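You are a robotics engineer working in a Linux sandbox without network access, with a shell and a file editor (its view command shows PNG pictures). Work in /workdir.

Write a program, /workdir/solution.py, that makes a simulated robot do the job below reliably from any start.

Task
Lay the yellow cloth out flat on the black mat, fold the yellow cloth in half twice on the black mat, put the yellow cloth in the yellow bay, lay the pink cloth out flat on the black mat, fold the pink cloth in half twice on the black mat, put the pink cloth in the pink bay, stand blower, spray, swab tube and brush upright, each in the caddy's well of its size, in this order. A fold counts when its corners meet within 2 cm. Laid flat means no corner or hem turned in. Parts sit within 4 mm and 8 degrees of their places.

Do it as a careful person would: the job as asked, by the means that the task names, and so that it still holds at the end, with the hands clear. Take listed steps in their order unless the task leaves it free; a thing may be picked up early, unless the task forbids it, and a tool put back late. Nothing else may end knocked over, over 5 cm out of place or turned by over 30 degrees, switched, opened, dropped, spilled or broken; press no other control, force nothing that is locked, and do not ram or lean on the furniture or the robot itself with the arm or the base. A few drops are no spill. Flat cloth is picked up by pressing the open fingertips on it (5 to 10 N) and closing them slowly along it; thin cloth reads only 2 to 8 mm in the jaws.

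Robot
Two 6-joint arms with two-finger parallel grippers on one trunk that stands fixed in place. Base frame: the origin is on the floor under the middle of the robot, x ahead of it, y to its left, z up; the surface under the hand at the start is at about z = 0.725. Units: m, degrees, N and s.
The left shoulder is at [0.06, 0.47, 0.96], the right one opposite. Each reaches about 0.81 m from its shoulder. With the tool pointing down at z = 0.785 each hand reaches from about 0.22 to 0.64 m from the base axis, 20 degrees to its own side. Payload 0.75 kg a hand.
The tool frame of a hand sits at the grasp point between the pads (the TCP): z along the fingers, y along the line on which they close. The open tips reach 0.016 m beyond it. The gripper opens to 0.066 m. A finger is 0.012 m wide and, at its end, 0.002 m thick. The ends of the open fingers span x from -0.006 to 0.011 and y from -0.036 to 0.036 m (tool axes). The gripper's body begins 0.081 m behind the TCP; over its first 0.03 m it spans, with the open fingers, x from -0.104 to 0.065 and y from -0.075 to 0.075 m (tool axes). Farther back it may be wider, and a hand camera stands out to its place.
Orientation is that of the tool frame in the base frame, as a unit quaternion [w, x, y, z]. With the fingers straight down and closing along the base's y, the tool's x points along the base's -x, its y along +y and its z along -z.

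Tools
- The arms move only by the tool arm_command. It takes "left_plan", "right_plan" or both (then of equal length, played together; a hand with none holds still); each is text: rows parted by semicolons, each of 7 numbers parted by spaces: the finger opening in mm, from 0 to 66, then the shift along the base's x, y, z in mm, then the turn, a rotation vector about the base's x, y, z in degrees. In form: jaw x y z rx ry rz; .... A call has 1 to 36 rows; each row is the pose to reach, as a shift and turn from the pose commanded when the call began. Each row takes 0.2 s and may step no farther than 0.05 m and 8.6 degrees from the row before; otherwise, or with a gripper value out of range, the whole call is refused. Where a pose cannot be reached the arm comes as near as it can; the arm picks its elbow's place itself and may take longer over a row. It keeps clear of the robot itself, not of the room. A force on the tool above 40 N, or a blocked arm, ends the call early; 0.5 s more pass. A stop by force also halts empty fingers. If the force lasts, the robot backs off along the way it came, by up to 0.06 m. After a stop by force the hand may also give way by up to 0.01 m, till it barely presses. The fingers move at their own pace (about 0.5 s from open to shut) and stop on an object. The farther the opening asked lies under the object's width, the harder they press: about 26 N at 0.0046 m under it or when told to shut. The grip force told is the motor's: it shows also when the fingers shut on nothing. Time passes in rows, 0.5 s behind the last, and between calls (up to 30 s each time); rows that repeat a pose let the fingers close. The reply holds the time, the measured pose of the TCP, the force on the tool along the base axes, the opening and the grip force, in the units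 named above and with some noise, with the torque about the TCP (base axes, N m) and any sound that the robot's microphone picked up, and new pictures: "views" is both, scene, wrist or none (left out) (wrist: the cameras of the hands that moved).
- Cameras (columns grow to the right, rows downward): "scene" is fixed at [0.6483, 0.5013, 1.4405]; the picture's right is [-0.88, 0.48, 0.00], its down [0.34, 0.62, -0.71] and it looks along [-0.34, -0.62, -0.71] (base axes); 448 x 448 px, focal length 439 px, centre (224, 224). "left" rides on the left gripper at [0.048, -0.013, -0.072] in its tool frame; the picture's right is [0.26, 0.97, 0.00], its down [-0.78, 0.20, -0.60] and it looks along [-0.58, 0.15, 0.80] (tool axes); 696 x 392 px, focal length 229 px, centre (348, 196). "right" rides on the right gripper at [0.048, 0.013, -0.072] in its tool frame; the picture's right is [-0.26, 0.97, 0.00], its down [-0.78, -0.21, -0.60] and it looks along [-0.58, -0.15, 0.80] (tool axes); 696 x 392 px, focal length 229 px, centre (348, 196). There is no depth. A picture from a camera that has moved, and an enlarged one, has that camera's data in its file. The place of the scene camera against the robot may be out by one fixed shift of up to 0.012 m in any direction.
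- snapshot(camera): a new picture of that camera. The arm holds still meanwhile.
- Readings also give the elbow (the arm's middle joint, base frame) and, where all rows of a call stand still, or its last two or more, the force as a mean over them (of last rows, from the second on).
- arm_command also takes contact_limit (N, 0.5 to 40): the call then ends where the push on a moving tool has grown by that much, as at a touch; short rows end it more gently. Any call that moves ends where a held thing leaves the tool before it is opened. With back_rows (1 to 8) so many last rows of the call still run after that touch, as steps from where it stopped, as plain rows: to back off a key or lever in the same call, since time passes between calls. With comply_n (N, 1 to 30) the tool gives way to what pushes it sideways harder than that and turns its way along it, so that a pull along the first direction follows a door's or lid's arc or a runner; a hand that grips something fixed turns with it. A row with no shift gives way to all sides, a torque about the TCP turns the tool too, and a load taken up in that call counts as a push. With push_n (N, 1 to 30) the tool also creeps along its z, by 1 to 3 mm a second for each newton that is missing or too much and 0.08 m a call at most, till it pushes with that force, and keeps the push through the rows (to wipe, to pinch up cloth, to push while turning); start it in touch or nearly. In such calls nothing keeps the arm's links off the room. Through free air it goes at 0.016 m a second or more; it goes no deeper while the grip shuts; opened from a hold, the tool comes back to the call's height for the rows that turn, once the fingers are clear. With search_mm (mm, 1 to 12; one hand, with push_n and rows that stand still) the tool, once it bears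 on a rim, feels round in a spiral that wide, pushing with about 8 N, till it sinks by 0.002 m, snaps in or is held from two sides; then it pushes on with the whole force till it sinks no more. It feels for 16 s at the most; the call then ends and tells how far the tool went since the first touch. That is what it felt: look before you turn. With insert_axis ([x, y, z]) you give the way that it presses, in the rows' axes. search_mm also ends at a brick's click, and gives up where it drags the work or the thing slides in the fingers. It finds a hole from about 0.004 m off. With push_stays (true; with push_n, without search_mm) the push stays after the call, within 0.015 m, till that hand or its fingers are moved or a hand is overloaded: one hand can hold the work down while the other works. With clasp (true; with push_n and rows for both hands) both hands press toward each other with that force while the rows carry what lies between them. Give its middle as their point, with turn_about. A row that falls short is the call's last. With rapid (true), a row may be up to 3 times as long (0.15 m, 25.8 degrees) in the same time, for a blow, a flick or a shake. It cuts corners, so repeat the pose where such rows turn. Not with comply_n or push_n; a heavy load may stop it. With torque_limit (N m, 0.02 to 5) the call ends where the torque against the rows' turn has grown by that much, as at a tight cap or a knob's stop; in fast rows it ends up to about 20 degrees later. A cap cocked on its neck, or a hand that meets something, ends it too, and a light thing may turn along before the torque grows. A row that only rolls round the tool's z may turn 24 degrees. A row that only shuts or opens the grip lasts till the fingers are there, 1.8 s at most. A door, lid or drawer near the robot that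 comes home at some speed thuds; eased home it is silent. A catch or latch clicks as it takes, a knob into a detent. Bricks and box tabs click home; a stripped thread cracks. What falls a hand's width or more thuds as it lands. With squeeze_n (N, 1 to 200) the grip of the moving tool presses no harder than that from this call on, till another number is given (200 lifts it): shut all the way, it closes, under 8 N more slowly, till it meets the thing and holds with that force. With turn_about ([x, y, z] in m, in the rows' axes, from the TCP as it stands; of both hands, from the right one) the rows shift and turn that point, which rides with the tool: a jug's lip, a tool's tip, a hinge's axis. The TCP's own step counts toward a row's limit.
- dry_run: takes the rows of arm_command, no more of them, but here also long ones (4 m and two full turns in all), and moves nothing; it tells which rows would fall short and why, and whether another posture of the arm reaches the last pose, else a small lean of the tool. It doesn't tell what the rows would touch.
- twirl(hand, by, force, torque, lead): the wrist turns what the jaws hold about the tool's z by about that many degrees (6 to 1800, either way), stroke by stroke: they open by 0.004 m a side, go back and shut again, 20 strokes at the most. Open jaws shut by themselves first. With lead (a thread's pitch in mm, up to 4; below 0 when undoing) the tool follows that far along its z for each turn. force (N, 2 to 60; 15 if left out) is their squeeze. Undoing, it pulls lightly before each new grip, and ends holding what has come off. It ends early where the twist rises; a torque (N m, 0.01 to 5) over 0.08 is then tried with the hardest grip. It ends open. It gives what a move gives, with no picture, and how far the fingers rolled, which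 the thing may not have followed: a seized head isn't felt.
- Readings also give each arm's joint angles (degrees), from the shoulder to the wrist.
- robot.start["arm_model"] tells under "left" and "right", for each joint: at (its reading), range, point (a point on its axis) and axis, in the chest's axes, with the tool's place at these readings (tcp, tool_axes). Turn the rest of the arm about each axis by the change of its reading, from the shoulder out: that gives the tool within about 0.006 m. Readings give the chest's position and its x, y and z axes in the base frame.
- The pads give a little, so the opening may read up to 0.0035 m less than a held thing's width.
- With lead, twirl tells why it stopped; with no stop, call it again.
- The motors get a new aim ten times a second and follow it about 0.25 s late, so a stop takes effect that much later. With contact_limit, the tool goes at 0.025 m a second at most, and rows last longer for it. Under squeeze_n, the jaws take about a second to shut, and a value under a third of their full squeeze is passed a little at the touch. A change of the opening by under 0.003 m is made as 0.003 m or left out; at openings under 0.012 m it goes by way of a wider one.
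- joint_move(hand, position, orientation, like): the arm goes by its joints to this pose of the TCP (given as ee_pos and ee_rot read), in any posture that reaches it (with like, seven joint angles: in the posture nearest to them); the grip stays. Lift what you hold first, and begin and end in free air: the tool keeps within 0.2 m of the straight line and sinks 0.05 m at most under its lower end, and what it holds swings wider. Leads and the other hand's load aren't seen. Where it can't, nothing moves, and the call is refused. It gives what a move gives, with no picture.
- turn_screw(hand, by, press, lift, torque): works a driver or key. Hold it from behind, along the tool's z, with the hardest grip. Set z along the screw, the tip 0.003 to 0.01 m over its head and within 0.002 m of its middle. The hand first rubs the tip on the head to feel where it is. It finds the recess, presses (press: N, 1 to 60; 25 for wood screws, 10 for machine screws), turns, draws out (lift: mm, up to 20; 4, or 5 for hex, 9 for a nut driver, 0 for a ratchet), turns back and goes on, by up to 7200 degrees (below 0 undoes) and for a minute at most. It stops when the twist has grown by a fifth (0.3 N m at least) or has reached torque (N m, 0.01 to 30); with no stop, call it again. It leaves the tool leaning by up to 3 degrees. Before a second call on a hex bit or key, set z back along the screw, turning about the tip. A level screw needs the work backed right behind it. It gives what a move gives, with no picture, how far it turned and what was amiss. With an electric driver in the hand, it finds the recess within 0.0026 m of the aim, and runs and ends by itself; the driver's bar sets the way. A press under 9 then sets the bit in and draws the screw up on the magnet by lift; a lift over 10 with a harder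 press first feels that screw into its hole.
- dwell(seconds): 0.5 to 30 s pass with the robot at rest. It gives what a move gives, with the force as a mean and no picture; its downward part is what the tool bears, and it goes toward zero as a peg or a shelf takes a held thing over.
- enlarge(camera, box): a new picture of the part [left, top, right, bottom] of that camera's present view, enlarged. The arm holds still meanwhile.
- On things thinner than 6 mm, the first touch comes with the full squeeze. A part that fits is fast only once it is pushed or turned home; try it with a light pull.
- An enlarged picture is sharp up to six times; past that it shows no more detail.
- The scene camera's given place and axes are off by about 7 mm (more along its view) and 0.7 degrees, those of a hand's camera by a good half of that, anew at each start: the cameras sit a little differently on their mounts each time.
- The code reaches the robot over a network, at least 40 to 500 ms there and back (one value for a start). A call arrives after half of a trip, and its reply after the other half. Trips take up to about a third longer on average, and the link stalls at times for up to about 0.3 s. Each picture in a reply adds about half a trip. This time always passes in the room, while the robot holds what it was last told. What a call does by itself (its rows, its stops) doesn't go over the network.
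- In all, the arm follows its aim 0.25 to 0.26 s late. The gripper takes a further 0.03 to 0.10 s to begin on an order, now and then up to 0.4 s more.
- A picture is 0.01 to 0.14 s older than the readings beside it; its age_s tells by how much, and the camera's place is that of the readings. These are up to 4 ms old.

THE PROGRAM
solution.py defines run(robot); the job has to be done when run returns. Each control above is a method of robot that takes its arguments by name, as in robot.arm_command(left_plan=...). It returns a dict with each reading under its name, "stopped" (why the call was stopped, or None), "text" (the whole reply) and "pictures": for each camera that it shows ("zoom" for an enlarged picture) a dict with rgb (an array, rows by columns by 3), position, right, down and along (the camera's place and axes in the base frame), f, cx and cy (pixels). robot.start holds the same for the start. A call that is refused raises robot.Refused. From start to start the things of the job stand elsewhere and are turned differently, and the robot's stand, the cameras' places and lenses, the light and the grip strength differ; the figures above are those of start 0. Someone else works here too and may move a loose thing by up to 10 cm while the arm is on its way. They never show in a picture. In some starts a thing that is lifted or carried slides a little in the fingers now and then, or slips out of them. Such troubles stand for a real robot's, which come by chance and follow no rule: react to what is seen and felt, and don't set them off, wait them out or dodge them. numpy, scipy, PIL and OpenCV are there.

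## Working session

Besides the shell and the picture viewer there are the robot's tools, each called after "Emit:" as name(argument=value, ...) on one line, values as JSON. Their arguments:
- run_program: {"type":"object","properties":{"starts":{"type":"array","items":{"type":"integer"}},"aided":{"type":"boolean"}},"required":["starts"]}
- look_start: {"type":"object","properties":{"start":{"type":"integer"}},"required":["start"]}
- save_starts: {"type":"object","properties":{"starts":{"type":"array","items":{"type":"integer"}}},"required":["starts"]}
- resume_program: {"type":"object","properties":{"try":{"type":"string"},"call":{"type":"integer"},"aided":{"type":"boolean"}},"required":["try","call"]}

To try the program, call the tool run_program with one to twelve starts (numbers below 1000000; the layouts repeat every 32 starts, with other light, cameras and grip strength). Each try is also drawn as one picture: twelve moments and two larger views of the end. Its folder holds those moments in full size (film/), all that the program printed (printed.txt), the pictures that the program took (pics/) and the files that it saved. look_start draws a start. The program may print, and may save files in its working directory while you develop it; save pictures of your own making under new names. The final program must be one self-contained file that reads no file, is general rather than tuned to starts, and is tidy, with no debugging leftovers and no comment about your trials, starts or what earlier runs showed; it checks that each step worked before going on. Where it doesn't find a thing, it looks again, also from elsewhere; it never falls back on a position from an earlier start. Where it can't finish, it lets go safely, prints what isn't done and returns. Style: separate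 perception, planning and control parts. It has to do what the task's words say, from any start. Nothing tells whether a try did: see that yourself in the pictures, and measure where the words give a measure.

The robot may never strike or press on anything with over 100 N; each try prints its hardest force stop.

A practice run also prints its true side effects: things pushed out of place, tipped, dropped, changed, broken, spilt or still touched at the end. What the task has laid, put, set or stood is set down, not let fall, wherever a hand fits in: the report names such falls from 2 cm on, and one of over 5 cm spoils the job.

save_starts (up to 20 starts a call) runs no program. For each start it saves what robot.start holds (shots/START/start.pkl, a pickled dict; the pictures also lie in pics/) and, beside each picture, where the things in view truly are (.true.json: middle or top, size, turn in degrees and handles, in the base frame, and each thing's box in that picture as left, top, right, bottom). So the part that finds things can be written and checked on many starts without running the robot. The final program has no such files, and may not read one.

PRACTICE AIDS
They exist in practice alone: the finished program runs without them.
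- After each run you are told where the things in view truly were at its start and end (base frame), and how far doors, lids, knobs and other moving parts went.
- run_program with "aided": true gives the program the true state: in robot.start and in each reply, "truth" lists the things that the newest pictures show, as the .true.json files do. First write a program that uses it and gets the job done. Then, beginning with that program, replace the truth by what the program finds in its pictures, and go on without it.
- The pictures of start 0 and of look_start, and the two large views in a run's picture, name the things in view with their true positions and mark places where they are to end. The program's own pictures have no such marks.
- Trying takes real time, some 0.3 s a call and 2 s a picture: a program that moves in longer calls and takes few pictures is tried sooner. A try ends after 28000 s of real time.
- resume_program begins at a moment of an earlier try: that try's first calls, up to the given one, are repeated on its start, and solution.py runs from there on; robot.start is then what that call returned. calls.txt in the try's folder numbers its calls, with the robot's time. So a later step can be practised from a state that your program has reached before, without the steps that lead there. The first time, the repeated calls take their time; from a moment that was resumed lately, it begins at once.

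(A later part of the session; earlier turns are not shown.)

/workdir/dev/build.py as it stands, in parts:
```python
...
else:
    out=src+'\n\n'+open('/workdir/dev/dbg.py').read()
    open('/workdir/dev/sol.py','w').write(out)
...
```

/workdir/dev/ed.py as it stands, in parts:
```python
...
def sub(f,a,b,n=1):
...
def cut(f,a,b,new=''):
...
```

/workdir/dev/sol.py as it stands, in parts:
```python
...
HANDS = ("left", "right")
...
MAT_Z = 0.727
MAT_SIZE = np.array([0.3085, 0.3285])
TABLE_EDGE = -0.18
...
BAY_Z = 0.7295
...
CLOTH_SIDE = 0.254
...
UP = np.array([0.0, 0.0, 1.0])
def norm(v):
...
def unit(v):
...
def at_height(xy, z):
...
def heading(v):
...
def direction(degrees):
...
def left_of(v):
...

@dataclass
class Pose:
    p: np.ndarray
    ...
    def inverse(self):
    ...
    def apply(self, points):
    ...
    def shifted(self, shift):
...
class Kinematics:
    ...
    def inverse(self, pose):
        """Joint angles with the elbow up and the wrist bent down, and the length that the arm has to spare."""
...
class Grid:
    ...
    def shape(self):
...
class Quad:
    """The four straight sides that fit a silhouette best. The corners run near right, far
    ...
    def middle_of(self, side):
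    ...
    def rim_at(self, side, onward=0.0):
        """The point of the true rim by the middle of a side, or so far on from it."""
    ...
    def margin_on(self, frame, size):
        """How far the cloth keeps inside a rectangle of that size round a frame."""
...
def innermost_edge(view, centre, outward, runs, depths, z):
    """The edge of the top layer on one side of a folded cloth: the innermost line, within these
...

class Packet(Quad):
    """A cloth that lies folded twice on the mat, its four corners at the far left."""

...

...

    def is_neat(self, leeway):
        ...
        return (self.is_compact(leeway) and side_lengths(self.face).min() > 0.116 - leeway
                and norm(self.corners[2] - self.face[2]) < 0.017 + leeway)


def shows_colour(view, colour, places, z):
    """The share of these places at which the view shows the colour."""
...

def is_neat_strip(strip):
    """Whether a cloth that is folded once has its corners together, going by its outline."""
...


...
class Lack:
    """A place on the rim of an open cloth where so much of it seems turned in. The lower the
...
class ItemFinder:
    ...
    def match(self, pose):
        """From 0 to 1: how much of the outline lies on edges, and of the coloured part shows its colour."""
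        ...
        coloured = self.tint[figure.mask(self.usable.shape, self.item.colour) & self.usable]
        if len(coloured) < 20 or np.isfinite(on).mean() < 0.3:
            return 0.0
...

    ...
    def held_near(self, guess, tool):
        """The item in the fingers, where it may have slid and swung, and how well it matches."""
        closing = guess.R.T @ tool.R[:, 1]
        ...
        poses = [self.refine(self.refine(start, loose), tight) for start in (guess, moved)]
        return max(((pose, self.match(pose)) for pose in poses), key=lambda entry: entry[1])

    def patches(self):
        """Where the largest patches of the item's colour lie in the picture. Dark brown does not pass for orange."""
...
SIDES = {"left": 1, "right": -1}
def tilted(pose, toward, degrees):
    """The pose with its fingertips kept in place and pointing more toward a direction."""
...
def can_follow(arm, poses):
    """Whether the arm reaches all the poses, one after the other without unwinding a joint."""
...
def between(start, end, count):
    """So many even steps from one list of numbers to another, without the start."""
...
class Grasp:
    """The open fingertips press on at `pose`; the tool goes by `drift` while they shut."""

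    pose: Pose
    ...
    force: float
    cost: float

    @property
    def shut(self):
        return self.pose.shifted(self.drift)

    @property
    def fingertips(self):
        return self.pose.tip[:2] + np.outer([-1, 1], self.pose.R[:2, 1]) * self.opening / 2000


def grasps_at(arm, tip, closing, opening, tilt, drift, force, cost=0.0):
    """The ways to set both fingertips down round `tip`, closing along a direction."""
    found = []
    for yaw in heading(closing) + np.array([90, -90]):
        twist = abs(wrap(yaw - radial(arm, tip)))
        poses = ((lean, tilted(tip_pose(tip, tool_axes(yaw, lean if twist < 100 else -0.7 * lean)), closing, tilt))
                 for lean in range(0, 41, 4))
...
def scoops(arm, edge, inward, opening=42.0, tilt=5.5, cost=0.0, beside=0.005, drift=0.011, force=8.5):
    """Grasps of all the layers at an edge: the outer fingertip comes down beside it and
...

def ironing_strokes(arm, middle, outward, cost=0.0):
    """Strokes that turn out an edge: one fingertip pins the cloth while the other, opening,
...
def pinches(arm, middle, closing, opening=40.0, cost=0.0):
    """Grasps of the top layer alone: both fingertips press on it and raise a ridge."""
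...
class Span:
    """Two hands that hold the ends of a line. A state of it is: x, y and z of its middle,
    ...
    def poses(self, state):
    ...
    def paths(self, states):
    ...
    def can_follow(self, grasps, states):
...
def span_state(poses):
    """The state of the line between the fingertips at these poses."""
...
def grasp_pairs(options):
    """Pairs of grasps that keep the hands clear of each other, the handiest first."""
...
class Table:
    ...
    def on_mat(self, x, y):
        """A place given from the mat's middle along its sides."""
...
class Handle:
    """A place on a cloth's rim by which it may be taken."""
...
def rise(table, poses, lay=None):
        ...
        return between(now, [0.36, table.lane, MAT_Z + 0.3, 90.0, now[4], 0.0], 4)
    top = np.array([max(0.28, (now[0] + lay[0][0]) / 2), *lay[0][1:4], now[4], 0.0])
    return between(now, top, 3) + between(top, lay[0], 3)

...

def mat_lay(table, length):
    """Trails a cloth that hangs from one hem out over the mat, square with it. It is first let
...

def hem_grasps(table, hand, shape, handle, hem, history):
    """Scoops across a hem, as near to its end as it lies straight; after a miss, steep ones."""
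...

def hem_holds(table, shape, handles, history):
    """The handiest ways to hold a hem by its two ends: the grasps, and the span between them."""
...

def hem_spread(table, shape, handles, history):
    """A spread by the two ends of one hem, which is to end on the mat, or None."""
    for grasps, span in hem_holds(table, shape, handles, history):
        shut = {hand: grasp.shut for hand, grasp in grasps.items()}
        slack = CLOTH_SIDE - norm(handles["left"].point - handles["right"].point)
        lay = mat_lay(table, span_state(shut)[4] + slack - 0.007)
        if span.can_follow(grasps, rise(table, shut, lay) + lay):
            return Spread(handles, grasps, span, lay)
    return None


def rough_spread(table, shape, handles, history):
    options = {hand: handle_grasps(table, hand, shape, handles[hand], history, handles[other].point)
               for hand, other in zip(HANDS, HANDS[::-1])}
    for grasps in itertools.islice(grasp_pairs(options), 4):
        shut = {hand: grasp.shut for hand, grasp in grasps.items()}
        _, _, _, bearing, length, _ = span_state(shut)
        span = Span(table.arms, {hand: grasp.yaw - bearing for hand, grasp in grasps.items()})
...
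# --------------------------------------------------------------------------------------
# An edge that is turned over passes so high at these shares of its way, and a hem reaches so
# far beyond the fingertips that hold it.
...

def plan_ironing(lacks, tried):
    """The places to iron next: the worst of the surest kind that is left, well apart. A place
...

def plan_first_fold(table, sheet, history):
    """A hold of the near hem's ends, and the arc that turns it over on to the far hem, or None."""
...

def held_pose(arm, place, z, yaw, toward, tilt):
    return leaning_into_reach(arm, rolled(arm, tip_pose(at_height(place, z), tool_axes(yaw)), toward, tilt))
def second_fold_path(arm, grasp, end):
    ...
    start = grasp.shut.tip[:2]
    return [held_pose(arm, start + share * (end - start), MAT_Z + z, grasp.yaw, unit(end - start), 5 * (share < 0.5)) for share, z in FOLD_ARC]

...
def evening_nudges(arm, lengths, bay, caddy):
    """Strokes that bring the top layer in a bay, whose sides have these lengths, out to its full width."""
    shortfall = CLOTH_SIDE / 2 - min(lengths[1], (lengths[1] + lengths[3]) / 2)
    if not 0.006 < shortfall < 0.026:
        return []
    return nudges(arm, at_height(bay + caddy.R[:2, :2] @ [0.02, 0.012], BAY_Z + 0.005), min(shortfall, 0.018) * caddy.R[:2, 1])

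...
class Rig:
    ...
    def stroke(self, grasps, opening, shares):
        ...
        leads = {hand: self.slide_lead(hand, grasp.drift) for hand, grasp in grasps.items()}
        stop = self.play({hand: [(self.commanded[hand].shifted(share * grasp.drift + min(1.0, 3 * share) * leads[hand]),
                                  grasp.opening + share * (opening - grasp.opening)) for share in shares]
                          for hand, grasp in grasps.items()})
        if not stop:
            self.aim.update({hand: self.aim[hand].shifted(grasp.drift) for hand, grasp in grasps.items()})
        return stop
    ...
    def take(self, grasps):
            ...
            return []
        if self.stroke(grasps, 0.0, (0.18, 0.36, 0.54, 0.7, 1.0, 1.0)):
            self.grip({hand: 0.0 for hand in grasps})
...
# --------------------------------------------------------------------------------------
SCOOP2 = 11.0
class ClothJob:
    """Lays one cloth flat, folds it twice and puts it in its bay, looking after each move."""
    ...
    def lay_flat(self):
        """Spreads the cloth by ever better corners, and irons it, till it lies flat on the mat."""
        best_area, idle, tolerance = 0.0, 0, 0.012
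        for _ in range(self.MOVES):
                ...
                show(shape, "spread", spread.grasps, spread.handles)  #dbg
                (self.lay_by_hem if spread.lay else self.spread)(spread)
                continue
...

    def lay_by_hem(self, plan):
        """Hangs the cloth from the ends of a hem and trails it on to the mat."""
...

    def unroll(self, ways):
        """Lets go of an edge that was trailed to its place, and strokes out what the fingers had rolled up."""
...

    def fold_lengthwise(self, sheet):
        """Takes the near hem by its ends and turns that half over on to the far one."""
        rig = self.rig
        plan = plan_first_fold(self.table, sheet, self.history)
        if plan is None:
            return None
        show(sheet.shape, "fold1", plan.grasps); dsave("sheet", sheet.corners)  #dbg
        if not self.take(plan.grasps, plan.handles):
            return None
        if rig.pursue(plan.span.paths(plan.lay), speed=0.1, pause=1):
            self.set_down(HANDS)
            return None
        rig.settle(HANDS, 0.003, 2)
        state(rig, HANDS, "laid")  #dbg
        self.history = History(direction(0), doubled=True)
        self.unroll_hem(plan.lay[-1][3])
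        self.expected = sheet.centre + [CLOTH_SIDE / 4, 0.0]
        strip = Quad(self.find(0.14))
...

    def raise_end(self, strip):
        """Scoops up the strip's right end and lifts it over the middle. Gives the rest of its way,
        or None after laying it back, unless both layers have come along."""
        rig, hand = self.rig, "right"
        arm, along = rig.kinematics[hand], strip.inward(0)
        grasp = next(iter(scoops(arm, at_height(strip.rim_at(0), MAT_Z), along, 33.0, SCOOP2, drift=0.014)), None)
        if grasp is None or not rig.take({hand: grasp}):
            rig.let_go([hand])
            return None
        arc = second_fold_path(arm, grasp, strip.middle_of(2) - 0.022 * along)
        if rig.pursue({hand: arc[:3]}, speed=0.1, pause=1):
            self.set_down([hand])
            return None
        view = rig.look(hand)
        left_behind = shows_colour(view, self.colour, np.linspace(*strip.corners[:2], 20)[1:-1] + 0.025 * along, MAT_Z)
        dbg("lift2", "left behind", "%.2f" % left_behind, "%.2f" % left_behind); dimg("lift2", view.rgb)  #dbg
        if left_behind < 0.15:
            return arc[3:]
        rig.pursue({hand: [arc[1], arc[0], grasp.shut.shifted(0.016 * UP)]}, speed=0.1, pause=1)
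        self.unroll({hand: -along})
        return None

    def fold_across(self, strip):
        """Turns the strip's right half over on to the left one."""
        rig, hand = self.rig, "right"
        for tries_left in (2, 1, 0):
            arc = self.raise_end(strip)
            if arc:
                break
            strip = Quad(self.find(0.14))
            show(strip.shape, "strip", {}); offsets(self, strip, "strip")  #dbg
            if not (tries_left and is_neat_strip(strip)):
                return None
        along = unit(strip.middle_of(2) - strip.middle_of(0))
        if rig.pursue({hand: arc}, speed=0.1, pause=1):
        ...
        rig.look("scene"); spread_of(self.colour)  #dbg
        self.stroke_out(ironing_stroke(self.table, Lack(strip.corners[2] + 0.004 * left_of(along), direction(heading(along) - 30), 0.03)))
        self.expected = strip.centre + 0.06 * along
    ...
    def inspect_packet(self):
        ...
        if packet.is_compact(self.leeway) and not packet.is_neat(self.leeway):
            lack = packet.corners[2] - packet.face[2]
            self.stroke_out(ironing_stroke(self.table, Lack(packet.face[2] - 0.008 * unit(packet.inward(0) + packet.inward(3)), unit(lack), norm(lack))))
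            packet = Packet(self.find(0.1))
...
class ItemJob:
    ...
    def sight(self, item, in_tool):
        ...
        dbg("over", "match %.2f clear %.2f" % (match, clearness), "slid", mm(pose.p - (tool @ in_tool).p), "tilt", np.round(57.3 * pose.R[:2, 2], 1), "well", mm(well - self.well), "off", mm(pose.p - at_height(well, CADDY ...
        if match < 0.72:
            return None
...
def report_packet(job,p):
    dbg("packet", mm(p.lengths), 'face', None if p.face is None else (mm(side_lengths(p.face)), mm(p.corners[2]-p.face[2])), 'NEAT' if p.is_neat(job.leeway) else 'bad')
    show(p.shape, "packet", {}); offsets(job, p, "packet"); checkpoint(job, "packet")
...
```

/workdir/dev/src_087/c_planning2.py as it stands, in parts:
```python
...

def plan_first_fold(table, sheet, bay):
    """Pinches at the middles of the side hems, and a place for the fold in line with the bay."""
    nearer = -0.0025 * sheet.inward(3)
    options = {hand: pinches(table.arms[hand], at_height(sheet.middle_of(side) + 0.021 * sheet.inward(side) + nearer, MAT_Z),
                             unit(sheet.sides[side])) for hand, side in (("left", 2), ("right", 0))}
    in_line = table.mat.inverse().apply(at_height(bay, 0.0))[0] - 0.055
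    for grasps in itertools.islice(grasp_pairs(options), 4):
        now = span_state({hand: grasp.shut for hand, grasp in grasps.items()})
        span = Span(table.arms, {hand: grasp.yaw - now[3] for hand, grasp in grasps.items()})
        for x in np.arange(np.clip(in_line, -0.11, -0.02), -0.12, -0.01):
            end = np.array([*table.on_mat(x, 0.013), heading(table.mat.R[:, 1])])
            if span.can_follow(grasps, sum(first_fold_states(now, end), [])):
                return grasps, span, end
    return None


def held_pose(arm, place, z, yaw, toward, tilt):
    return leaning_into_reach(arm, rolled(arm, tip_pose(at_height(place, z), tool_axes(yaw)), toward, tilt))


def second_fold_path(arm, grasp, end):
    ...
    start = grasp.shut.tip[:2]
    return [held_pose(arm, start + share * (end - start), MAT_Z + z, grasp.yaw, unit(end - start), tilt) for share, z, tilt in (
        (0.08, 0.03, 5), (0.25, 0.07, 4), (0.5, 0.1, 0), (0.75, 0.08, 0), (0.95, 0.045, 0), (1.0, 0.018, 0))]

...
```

```bash
cd /workdir; cp -r src dev/src_088; cat > /tmp/e2.py <<'EOF'
exec(open('/workdir/dev/ed.py').read())
I='/workdir/src/b_perception3.py'; IJ='/workdir/src/e_job3.py'
# items
sub(I,'''"""The item in the fingers, where it may have slid and swung, and how well it matches."""''','''"""The item in the fingers, and how well it matches. That it has slid or swung there
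        is believed only if it then matches much better."""''')
sub(I,'return max(((pose, self.match(pose)) for pose in poses), key=lambda entry: entry[1])\n\n    def patches','return max(((pose, self.match(pose) - 0.3 * (norm(pose.p - guess.p) > 0.006)) for pose in poses), key=lambda entry: entry[1])\n\n    def patches')
sub(I,'np.isfinite(on).mean() < 0.3:','np.isfinite(on).mean() < 0.22:')
sub(IJ,'if match < 0.72:','if match < 0.42:')
# grasp with a wait and a roll
sub(P,'''    """The open fingertips press on at `pose`; the tool goes by `drift` while they shut."""
''','''    """The open fingertips press on at `pose`, and the tool goes by `drift`. After the share
    `wait` of that way they shut, while the tool tilts by `roll`."""
''')
sub(P,'''    cost: float

    @property
    def shut(self):
        return self.pose.shifted(self.drift)
''','''    cost: float
    wait: float = 0.0
    roll: float = 0.0

    def closed(self, share):
        """How far the fingers have moved at a share of the way."""
        return max(0.0, (share - self.wait) / (1 - self.wait))

    def moved(self, pose, share):
        """Where a share of the way leads from a pose."""
        pose = pose.shifted(share * self.drift)
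        return tilted(pose, unit(self.drift[:2]), self.closed(share) * self.roll) if self.roll else pose

    @property
    def shut(self):
        return self.moved(self.pose, 1.0)
''')
sub(P,'''def ironing_strokes(''','''def double_scoops(arm, edge, inward):
    """Scoops of two loose layers. The inner fingertip first draws the top one back, so that the
    outer one meets the lower one, and the tool tilts on so that it keeps down."""
    return [replace(grasp, wait=0.36, roll=4.0) for grasp in scoops(arm, edge, inward, 33.0, 6.0, beside=0.013, drift=0.022)]


def ironing_strokes(''')
sub(C,'''        stop = self.play({hand: [(self.commanded[hand].shifted(share * grasp.drift + min(1.0, 3 * share) * leads[hand]),
                                  grasp.opening + share * (opening - grasp.opening)) for share in shares]''','''        stop = self.play({hand: [(grasp.moved(self.commanded[hand], share).shifted(min(1.0, 3 * share) * leads[hand]),
                                  grasp.opening + grasp.closed(share) * (opening - grasp.opening)) for share in shares]''')
sub(C,'self.aim[hand].shifted(grasp.drift) for hand, grasp in grasps.items()})','grasp.moved(self.aim[hand], 1.0) for hand, grasp in grasps.items()})')
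sub(C,'''        if self.stroke(grasps, 0.0, (0.18, 0.36, 0.54, 0.7, 1.0, 1.0)):''','''        wait = max(grasp.wait for grasp in grasps.values())
        shares = [*np.arange(wait, 0.01, -0.12)[::-1], *(wait + (1 - wait) * np.array([0.18, 0.36, 0.54, 0.7, 1.0, 1.0]))]
        if self.stroke(grasps, 0.0, shares):''')
# lays
cut(P,'def mat_lay(','def hem_grasps(','''def mat_lay(table, length, ways, end):
    """Trails a hanging cloth out over the mat, square with it, as far as `end`. It is first let down
    in front of the table, whose edge combs out the lower hem; `ways` count from that edge."""
    ways = [(max(TABLE_EDGE + run, 0.185 - table.mat.p[0]), z) for run, z in ways] + [(end, 0.016)]
    ways = ways[:1] + [way for start, stop in zip(ways, ways[1:]) for way in between(start, stop, 2)]
    return [np.array([*table.on_mat(x, 0.02), MAT_Z + z, heading(table.mat.R[:, 1]), length, np.interp(table.mat.p[0] + x, (0.19, 0.28), (-25, 0))])
            for x, z in ways]


''')
cut(P,'def hem_holds(','def rough_spread(','''def hem_spread(table, shape, handles, history):
    """A spread by the two ends of one hem, which is to end on the mat, or None."""
    hems = {hand: hem_direction(handles[hand], handles[other]) for hand, other in zip(HANDS, HANDS[::-1])}
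    if history.doubled or any(hem is None for hem in hems.values()):
        return None
    options = {hand: hem_grasps(table, hand, shape, handles[hand], hem, history) for hand, hem in hems.items()}
    for grasps in itertools.islice(grasp_pairs(options), 4):
        span = Span(table.arms, {hand: grasps[hand].yaw - heading(-side * hems[hand]) for hand, side in SIDES.items()})
        shut = {hand: grasp.shut for hand, grasp in grasps.items()}
        length = span_state(shut)[4] + CLOTH_SIDE - norm(handles["left"].point - handles["right"].point) - 0.007
        lay = mat_lay(table, length, ((-0.04, 0.29), (-0.04, 0.175), (0.06, 0.14), (0.18, 0.07)), 0.098)
        if span.can_follow(grasps, rise(table, shut, lay) + lay):
            return Spread(handles, grasps, span, lay)
    return None


''')
cut(P,'def plan_first_fold(','def held_pose(','''def plan_first_fold(table, sheet, bay):
    """A spread by the middles of the side hems, which lays the cloth down doubled, in line with
    the bay; or None. What the sides fall short is mostly curled up at the far hem."""
    handles, options = {}, {}
    for hand, side in (("left", 2), ("right", 0)):
        middle = sheet.middle_of(side) + (0.25 * (CLOTH_SIDE - sheet.lengths[side]) + FOLD_BIAS) * sheet.inward(3)
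        handles[hand] = Handle(middle, sheet.inward(side), 1.0)
        options[hand] = pinches(table.arms[hand], at_height(middle + 0.021 * sheet.inward(side), MAT_Z), unit(sheet.sides[side]))
    end = min(table.mat.inverse().apply(at_height(bay, 0.0))[0] + 0.045, 0.07)
    for grasps in itertools.islice(grasp_pairs(options), 4):
        shut = {hand: grasp.shut for hand, grasp in grasps.items()}
        _, _, _, bearing, length, _ = span_state(shut)
        span = Span(table.arms, {hand: grasp.yaw - bearing for hand, grasp in grasps.items()})
        lay = mat_lay(table, length + 0.004, ((-0.03, 0.16), (-0.03, 0.078), (0.035, 0.06), (0.09, 0.035)), end)
        if span.can_follow(grasps, rise(table, shut, lay) + lay):
            return Spread(handles, grasps, span, lay)
    return None


''')
cut(P,'# An edge that is turned over','def plan_ironing(','FOLD_BIAS = 0.0\n\n\n')
sub(P,'''5 * (share < 0.5)) for share, z in FOLD_ARC]''','''tilt) for share, z, tilt in (
        (0.08, 0.035, 7), (0.25, 0.07, 4), (0.5, 0.1, 0), (0.75, 0.08, 0), (0.95, 0.045, 0), (1.0, 0.018, 0))]''')
sub(P,'''    top = np.array([max(0.28, (now[0] + lay[0][0]) / 2), *lay[0][1:4], now[4], 0.0])
''','''    top = np.array([max(0.28, now[0] - 0.2 * (lay[0][2] - MAT_Z)), *lay[0][1:4], now[4], 0.0])
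''')
sub(P,'min(lengths[1], (lengths[1] + lengths[3]) / 2)','min(lengths[3], (lengths[1] + lengths[3]) / 2)')
sub(P,'@ [0.02, 0.012], BAY_Z','@ [-0.02, 0.012], BAY_Z')
sub(B,'its four corners at the far left','its four corners at the near left')
sub(B,'norm(self.corners[2] - self.face[2])','norm(self.corners[3] - self.face[3])')
sub('/workdir/dev/dbg.py','mm(p.corners[2]-p.face[2])','mm(p.corners[3]-p.face[3])')
cut(J,'    def lay_by_hem(','    def unroll(','''    def lay_on_mat(self, plan):
        """Hangs the cloth from a line across it and trails it on to the mat. Gives whether it did."""
        rig, span, lay = self.rig, plan.span, plan.lay
        if not self.take(plan.grasps, plan.handles):
            return False
        if (rig.pursue(span.paths(rise(self.table, {hand: rig.pose(hand) for hand in HANDS}, lay)), speed=0.17, pause=3)
                or rig.pursue(span.paths(lay[1:]), speed=0.13, pause=1)):
            self.set_down(HANDS)
            return False
        state(rig, HANDS, "laid")  #dbg
        self.unroll({hand: direction(lay[-1][3] - 90 + 15 * side) for hand, side in SIDES.items()})
        self.history, self.expected = History(direction(180)), lay[-1][:2] - [0.1, 0.0]
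        return True

''')
sub(J,'(self.lay_by_hem if','(self.lay_on_mat if')
cut(J,'    def fold_lengthwise(','    def raise_end(','''    def fold_lengthwise(self, sheet):
        """Lifts the cloth by the middles of its side hems and trails it on to the mat, doubled."""
        plan = plan_first_fold(self.table, sheet, self.bay)
        show(sheet.shape, "fold1", plan.grasps if plan else {})  #dbg
        if plan is None or not self.lay_on_mat(plan):
            return None
        self.history, self.expected = History(direction(180), doubled=True), plan.lay[-1][:2] - [0.045, 0.0]
        return self.inspect_strip()

    def inspect_strip(self):
        """The once folded cloth if it is neat, else None."""
        strip = Strip(self.find(0.14))
        dbg("strip", mm(strip.lengths), "dent bulge blunt skew margin", mm([strip.dent, strip.bulge, strip.blunt, strip.skew, strip.margin_on(self.table.mat, MAT_SIZE)]), "short", mm(strip.shortfalls()))  #dbg
        show(strip.shape, "strip", {}); offsets(self, strip, "strip"); checkpoint(self, "strip")  #dbg
        return strip if strip.is_neat(self.leeway) else None

''')
cut(J,'    def raise_end(','        along = unit(strip.middle_of(2)','''    def raise_end(self, strip):
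        """Scoops up the strip's right end and lifts it a little. Gives the rest of its way, or None
        after laying it back, unless both layers have come along."""
        rig, hand = self.rig, "right"
        arm, along = rig.kinematics[hand], strip.inward(0)
        grasp = next(iter(double_scoops(arm, at_height(strip.rim_at(0), MAT_Z), along)), None)
        if grasp is None or not rig.take({hand: grasp}):
            rig.let_go([hand])
            return None
        lifted, *arc = second_fold_path(arm, grasp, strip.middle_of(2) - 0.022 * along)
        rig.pursue({hand: [lifted]}, speed=0.1, pause=2)
        view = rig.look(hand)
        bared = strip.rim_at(0) + np.array(list(itertools.product(np.linspace(-0.008, 0.008, 5), (0.01, 0.014, 0.018))))
        left_behind = shows_colour(view, self.colour, bared, MAT_Z)
        dbg("lift2", "left behind", "%.2f" % left_behind, "%.2f" % left_behind); dsave("lift2", (view, strip.rim_at(0))); dimg("lift2", view.rgb)  #dbg
        if rig.holding([hand]) and left_behind < 0.7:
            return arc
        rig.pursue({hand: [grasp.shut.shifted(0.016 * UP)]}, speed=0.1, pause=1)
        self.unroll({hand: -along})
        return None

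    def fold_across(self, strip):
        """Turns the strip's right half over on to the left one."""
        rig, hand = self.rig, "right"
        for tries_left in (2, 1, 0):
            arc = self.raise_end(strip)
            if arc:
                break
            strip = tries_left and self.inspect_strip()
            if not strip:
                return None
''')
sub(J,'Lack(strip.corners[2] + 0.004 * left_of(along), direction(heading(along) - 30), 0.03)','Lack(strip.corners[3] - 0.004 * left_of(along), direction(heading(along) + 30), 0.03)')
sub(J,'lack = packet.corners[2] - packet.face[2]','lack = packet.corners[3] - packet.face[3]')
sub(J,'Lack(packet.face[2] - 0.008 * unit(packet.inward(0) + packet.inward(3))','Lack(packet.face[3] - 0.008 * unit(packet.inward(0) + packet.inward(1))')
sub(J,'SCOOP2 = 11.0\n','')
sub(J,'0.0, 0, 0.012','0.0, 0, 0.014')
cut(B,'def is_neat_strip(','@dataclass\nclass Lack')
sub(B,'class Packet(Quad):','''class Strip(Quad):
    """A cloth that lies folded once on the mat, its hems toward the robot."""

    def shortfalls(self, side=3):
        """How far the top layer's hem stays behind the outline, by each of its ends."""
        inward = self.inward(side)
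        edges = [innermost_edge(self.shape.view, self.middle_of(side), -inward, runs, (-0.06, 0.006), MAT_Z + 0.003)
                 for runs in ((-0.118, -0.06), (0.06, 0.118))]
        return [(edge[0] - self.middle_of(side)) @ inward if edge else 0.0 for edge in edges]

    def is_neat(self, leeway):
        """Whether its corners are together."""
        return (np.all(np.abs(self.lengths - CLOTH_SIDE * np.array([0.5, 1, 0.5, 1]) - [0, 0.002, 0, 0.002]) < np.array([0.011, 0.013, 0.011, 0.013]) + leeway)
                and self.blunt < 0.013 + leeway and max(self.dent, self.bulge) < 0.011 + leeway)


class Packet(Quad):''')
EOF
python3 /tmp/e2.py; python3 dev/build.py lib; cat > dev/t57.py <<'EOF'
import sys,glob,time,pickle; sys.path.insert(0,'/workdir/dev')
from sol import *
import sol; sol.dbg=lambda *a:None
side=int(sys.argv[2])
for f in sorted(glob.glob('/workdir/runs/'+sys.argv[1]+'*/ck/*strip.pkl')):
    job,n,T=dload(f); v,grid,T=dload(f.split('/ck/')[0]+'/d/%03d_see.pkl'%n); q=Strip(job.silhouette(v,grid,job.colour))
    c=np.array(T[job.colour+' cloth']['own_corners']); c=c[np.argsort(c[:,1])]; out=[]
    for p in (c[:2],c[2:]):
        p=p[np.argsort(p[:,2])]; out.append(np.round(1000*(p[1]-p[0])).astype(int).tolist())
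    print(f[14:],out,np.round(1000*np.array(q.shortfalls(side))),np.round(1000*q.lengths),q.is_neat(0))
EOF
python3 dev/t57.py '08[478]' 1; cat > dev/t53.py <<'EOF'
import sys,glob,time; sys.path.insert(0,'/workdir/dev')
from sol import *
import sol; sol.dbg=lambda *a:None
for f in sorted(glob.glob('/workdir/runs/08[78]*/ck/*flat.pkl'))[::2]:
    job,n,T=dload(f); g=sorted(x for x in glob.glob(f.split('/ck/')[0]+'/d/*_see.pkl') if int(x.split('/')[-1].split('_')[0])<=n)[-1]
    v,grid,_=dload(g); S=job.silhouette(v,grid,job.colour); q=Quad(S); t=time.time()
    p=plan_first_fold(job.table,q,job.bay); t1=time.time(); h=plan_spread(job.table,S,History())
    print(f[14:],mm(job.table.mat.p[:2]),mm(q.centre),None if p is None else (mm(p.lay[2][[0,1,2,4]]),mm(p.lay[-1][[0,1,4]]),[round(np.degrees(np.arccos(-x.R[2,2]))) for k in (2,-1) for x in p.span.poses(p.lay[k]).values()]),h and h.lay is not None)
g=double_scoops(job.table.arms['right'],np.array([.4,-.2,MAT_Z]),direction(90))[0]; print(g.fingertips,g.shut.tip,g.pose.R[:,2],g.shut.R[:,2])
EOF
python3 dev/t53.py
```

```text
084_start1100/ck/163strip.pkl [[12, -14, 11], [2, -2, 3]] [2. 2.] [129. 257. 133. 253.] True
084_start1103/ck/168strip.pkl [[0, 10, 12], [4, 3, 5]] [6. 2.] [131. 260. 121. 249.] True
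084_start1103/ck/307strip.pkl [[-11, -10, 7], [7, -19, 9]] [2. 4.] [122. 270. 129. 255.] False
084_start1106/ck/270strip.pkl [[-7, -19, 14], [24, -20, 15]] [4. 3.] [124. 280. 144. 255.] False
084_start1107/ck/169strip.pkl [[2, 3, 4], [-11, -2, 2]] [2. 6.] [127. 263. 130. 256.] True
084_start1107/ck/357strip.pkl [[3, 1, 0], [0, 1, 11]] [1. 2.] [130. 262. 131. 255.] True
084_start1108/ck/344strip.pkl [[0, 9, 16], [-4, 5, 13]] [11.  9.] [123. 263. 126. 258.] True
084_start1110/ck/228strip.pkl [[-9, 5, 17], [-4, 1, 12]] [ 5. 11.] [129. 261. 126. 258.] True
084_start1111/ck/236strip.pkl [[-1, 2, 6], [-7, 0, 22]] [3. 4.] [129. 266. 130. 256.] True
087_start1204/ck/155strip.pkl [[2, -8, 11], [33, -11, 1]] [2. 2.] [126. 264. 146. 256.] False
087_start1204/ck/234strip.pkl [[-37, -9, 1], [-1, 11, 6]] [-2.  0.] [135. 258. 122. 261.] True
087_start1205/ck/279strip.pkl [[10, -6, 10], [1, -14, 23]] [1. 1.] [129. 269. 124. 259.] False
087_start1205/ck/415strip.pkl [[8, -3, 11], [-3, -3, 25]] [2. 6.] [128. 267. 130. 254.] True
087_start1206/ck/723strip.pkl [[9, 15, 13], [26, -37, 20]] [9. 8.] [123. 276. 134. 259.] False
087_start1207/ck/216strip.pkl [[-19, 0, 14], [-1, 0, 11]] [12.  2.] [124. 264. 134. 253.] True
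087_start1207/ck/380strip.pkl [[2, 4, 15], [-24, 0, 14]] [ 3. 15.] [131. 261. 125. 253.] True
087_start1208/ck/244strip.pkl [[0, 1, 8], [-3, 1, 0]] [2. 1.] [129. 262. 132. 257.] True
087_start1208/ck/514strip.pkl [[-1, 5, 6], [5, 0, 3]] [17.  1.] [131. 259. 131. 256.] True
087_start1208/ck/728strip.pkl [[0, 8, 10], [-4, -5, 12]] [5. 2.] [128. 265. 132. 259.] True
087_start1209/ck/159strip.pkl [[-3, -2, 7], [-6, -5, 14]] [3. 2.] [130. 261. 133. 260.] True
087_start1209/ck/476strip.pkl [[7, 20, 15], [11, -17, 9]] [7. 6.] [128. 277. 132. 256.] False
087_start1209/ck/562strip.pkl [[-6, 4, 0], [-3, -7, 13]] [1. 6.] [127. 264. 125. 257.] True
087_start1210/ck/253strip.pkl [[4, -6, 5], [1, -5, 9]] [1. 2.] [127. 265. 132. 252.] True
087_start1211/ck/142strip.pkl [[-3, -3, 11], [-6, -7, 16]] [4. 2.] [124. 263. 127. 252.] True
087_start1211/ck/335strip.pkl [[-25, 1, 3], [9, -9, 3]] [15.  2.] [116. 265. 133. 252.] False
087_start1214/ck/293strip.pkl [[5, -7, 4], [2, -15, 20]] [ 2. 17.] [129. 268. 129. 259.] False
087_start1215/ck/148strip.pkl [[-1, 12, 10], [-6, 4, 15]] [3. 4.] [131. 266. 131. 256.] True
087_start1215/ck/410strip.pkl [[-3, -3, 15], [-2, -6, 10]] [1. 2.] [134. 260. 136. 257.] True
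087_start1215/ck/581strip.pkl [[0, -2, 17], [-8, -3, 14]] [1. 1.] [131. 263. 134. 258.] True
088_start1301/ck/249strip.pkl [[-18, -7, 9], [5, 5, 9]] [15.  4.] [128. 255. 126. 261.] True
088_start1302/ck/183strip.pkl [[2, 7, 13], [-25, 8, 1]] [0. 7.] [131. 251. 127. 258.] False
088_start1302/ck/256strip.pkl [[2, -1, 13], [12, -9, 14]] [ 1. 15.] [131. 254. 126. 260.] False
088_start1303/ck/146strip.pkl [[25, 15, 2], [5, -5, 4]] [-2. -0.] [135. 249. 127. 263.] True
088_start1303/ck/237strip.pkl [[18, 21, 13], [10, 4, 9]] [4. 3.] [136. 258. 128. 263.] True
088_start1308/ck/127strip.pkl [[9, 4, 10], [-2, 0, 3]] [13.  1.] [126. 256. 132. 264.] True
088_start1310/ck/229strip.pkl [[-4, 9, 3], [9, 1, 6]] [-2. -0.] [128. 249. 126. 260.] True
088_start1311/ck/157strip.pkl [[-4, -2, 4], [8, -5, 2]] [ 0. -0.] [132. 257. 125. 262.] True
087_start1204/ck/137flat.pkl [451.4, -98.5] [456.0, -79.3] ([241.3, -79.7, 805.0, 218.0], [441.7, -78.5, 218.0], [12, 12, 6, 6]) True
087_start1205/ck/264flat.pkl [400.7, -153.2] [419.4, -125.0] None True
087_start1206/ck/707flat.pkl [446.4, -97.5] [430.7, -83.0] ([236.2, -78.7, 805.0, 220.0], [436.7, -77.6, 220.0], [14, 14, 6, 6]) True
087_start1207/ck/365flat.pkl [441.9, -105.2] [433.0, -69.7] ([232.1, -84.0, 805.0, 215.7], [512.0, -85.7, 215.7], [15, 15, 16, 0]) True
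087_start1208/ck/495flat.pkl [448.3, -100.6] [450.1, -115.4] ([238.3, -81.2, 805.0, 218.4], [438.9, -80.7, 218.4], [13, 13, 6, 6]) True
087_start1209/ck/140flat.pkl [405.8, -150.7] [422.7, -126.0] None True
087_start1209/ck/541flat.pkl [405.8, -150.7] [409.0, -132.4] None True
087_start1211/ck/127flat.pkl [444.2, -101.5] [441.2, -79.5] ([234.3, -80.7, 805.0, 216.8], [514.3, -81.8, 216.8], [14, 14, 16, 0]) True
087_start1214/ck/276flat.pkl [454.9, -100.1] [463.2, -84.9] ([244.9, -80.3, 805.0, 217.4], [445.6, -80.1, 217.4], [11, 11, 6, 6]) True
087_start1215/ck/394flat.pkl [452.9, -105.0] [456.3, -79.0] ([243.0, -84.1, 805.0, 220.3], [523.0, -85.2, 220.3], [12, 12, 18, 0]) True
088_start1300/ck/208flat.pkl [450.8, -98.3] [435.1, -86.1] ([240.7, -79.3, 805.0, 215.9], [441.5, -78.4, 215.9], [12, 12, 6, 6]) True
088_start1302/ck/154flat.pkl [446.9, -98.4] [441.5, -80.2] ([236.8, -79.5, 805.0, 218.9], [437.2, -78.5, 218.9], [13, 13, 6, 6]) True
088_start1303/ck/123flat.pkl [441.5, -103.6] [426.4, -69.5] ([231.7, -82.3, 805.0, 212.9], [432.0, -83.5, 212.9], [18, 18, 12, 12]) True
088_start1307/ck/143flat.pkl [443.3, -102.2] [425.9, -82.8] ([233.4, -81.2, 805.0, 217.1], [434.5, -82.2, 217.1], [14, 14, 6, 6]) True
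088_start1307/ck/237flat.pkl [443.3, -102.2] [420.7, -80.2] ([233.4, -81.2, 805.0, 218.7], [434.5, -82.2, 218.7], [14, 14, 6, 6]) True
088_start1310/ck/199flat.pkl [455.3, -100.6] [440.6, -73.2] ([245.2, -81.2, 805.0, 216.5], [446.0, -80.6, 216.5], [11, 11, 6, 6]) True
[[ 0.4    -0.2129]
 [ 0.4    -0.1801]] [ 0.4    -0.1745  0.727 ] [ 0.      0.1045 -0.9945] [ 0.      0.1736 -0.9848]
```

```bash
cd /workdir; ls; wc -l src/*; cat dev/t53.py
```

```text
dbg.txt
dev
pics
runs
shots
solution.py
src
start0
view
   189 src/a_geometry.py
   284 src/b_perception.py
   316 src/b_perception2.py
   222 src/b_perception3.py
    91 src/c_planning.py
   541 src/c_planning2.py
   103 src/c_planning3.py
   301 src/d_control.py
    56 src/e_job.py
   353 src/e_job2.py
   221 src/e_job3.py
    24 src/f_run.py
  2701 total
import sys,glob,time; sys.path.insert(0,'/workdir/dev')
from sol import *
import sol; sol.dbg=lambda *a:None
for f in sorted(glob.glob('/workdir/runs/08[78]*/ck/*flat.pkl'))[::2]:
    job,n,T=dload(f); g=sorted(x for x in glob.glob(f.split('/ck/')[0]+'/d/*_see.pkl') if int(x.split('/')[-1].split('_')[0])<=n)[-1]
    v,grid,_=dload(g); S=job.silhouette(v,grid,job.colour); q=Quad(S); t=time.time()
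    p=plan_first_fold(job.table,q,job.bay); t1=time.time(); h=plan_spread(job.table,S,History())
    print(f[14:],mm(job.table.mat.p[:2]),mm(q.centre),None if p is None else (mm(p.lay[2][[0,1,2,4]]),mm(p.lay[-1][[0,1,4]]),[round(np.degrees(np.arccos(-x.R[2,2]))) for k in (2,-1) for x in p.span.poses(p.lay[k]).values()]),h and h.lay is not None)
g=double_scoops(job.table.arms['right'],np.array([.4,-.2,MAT_Z]),direction(90))[0]; print(g.fingertips,g.shut.tip,g.pose.R[:,2],g.shut.R[:,2])
```

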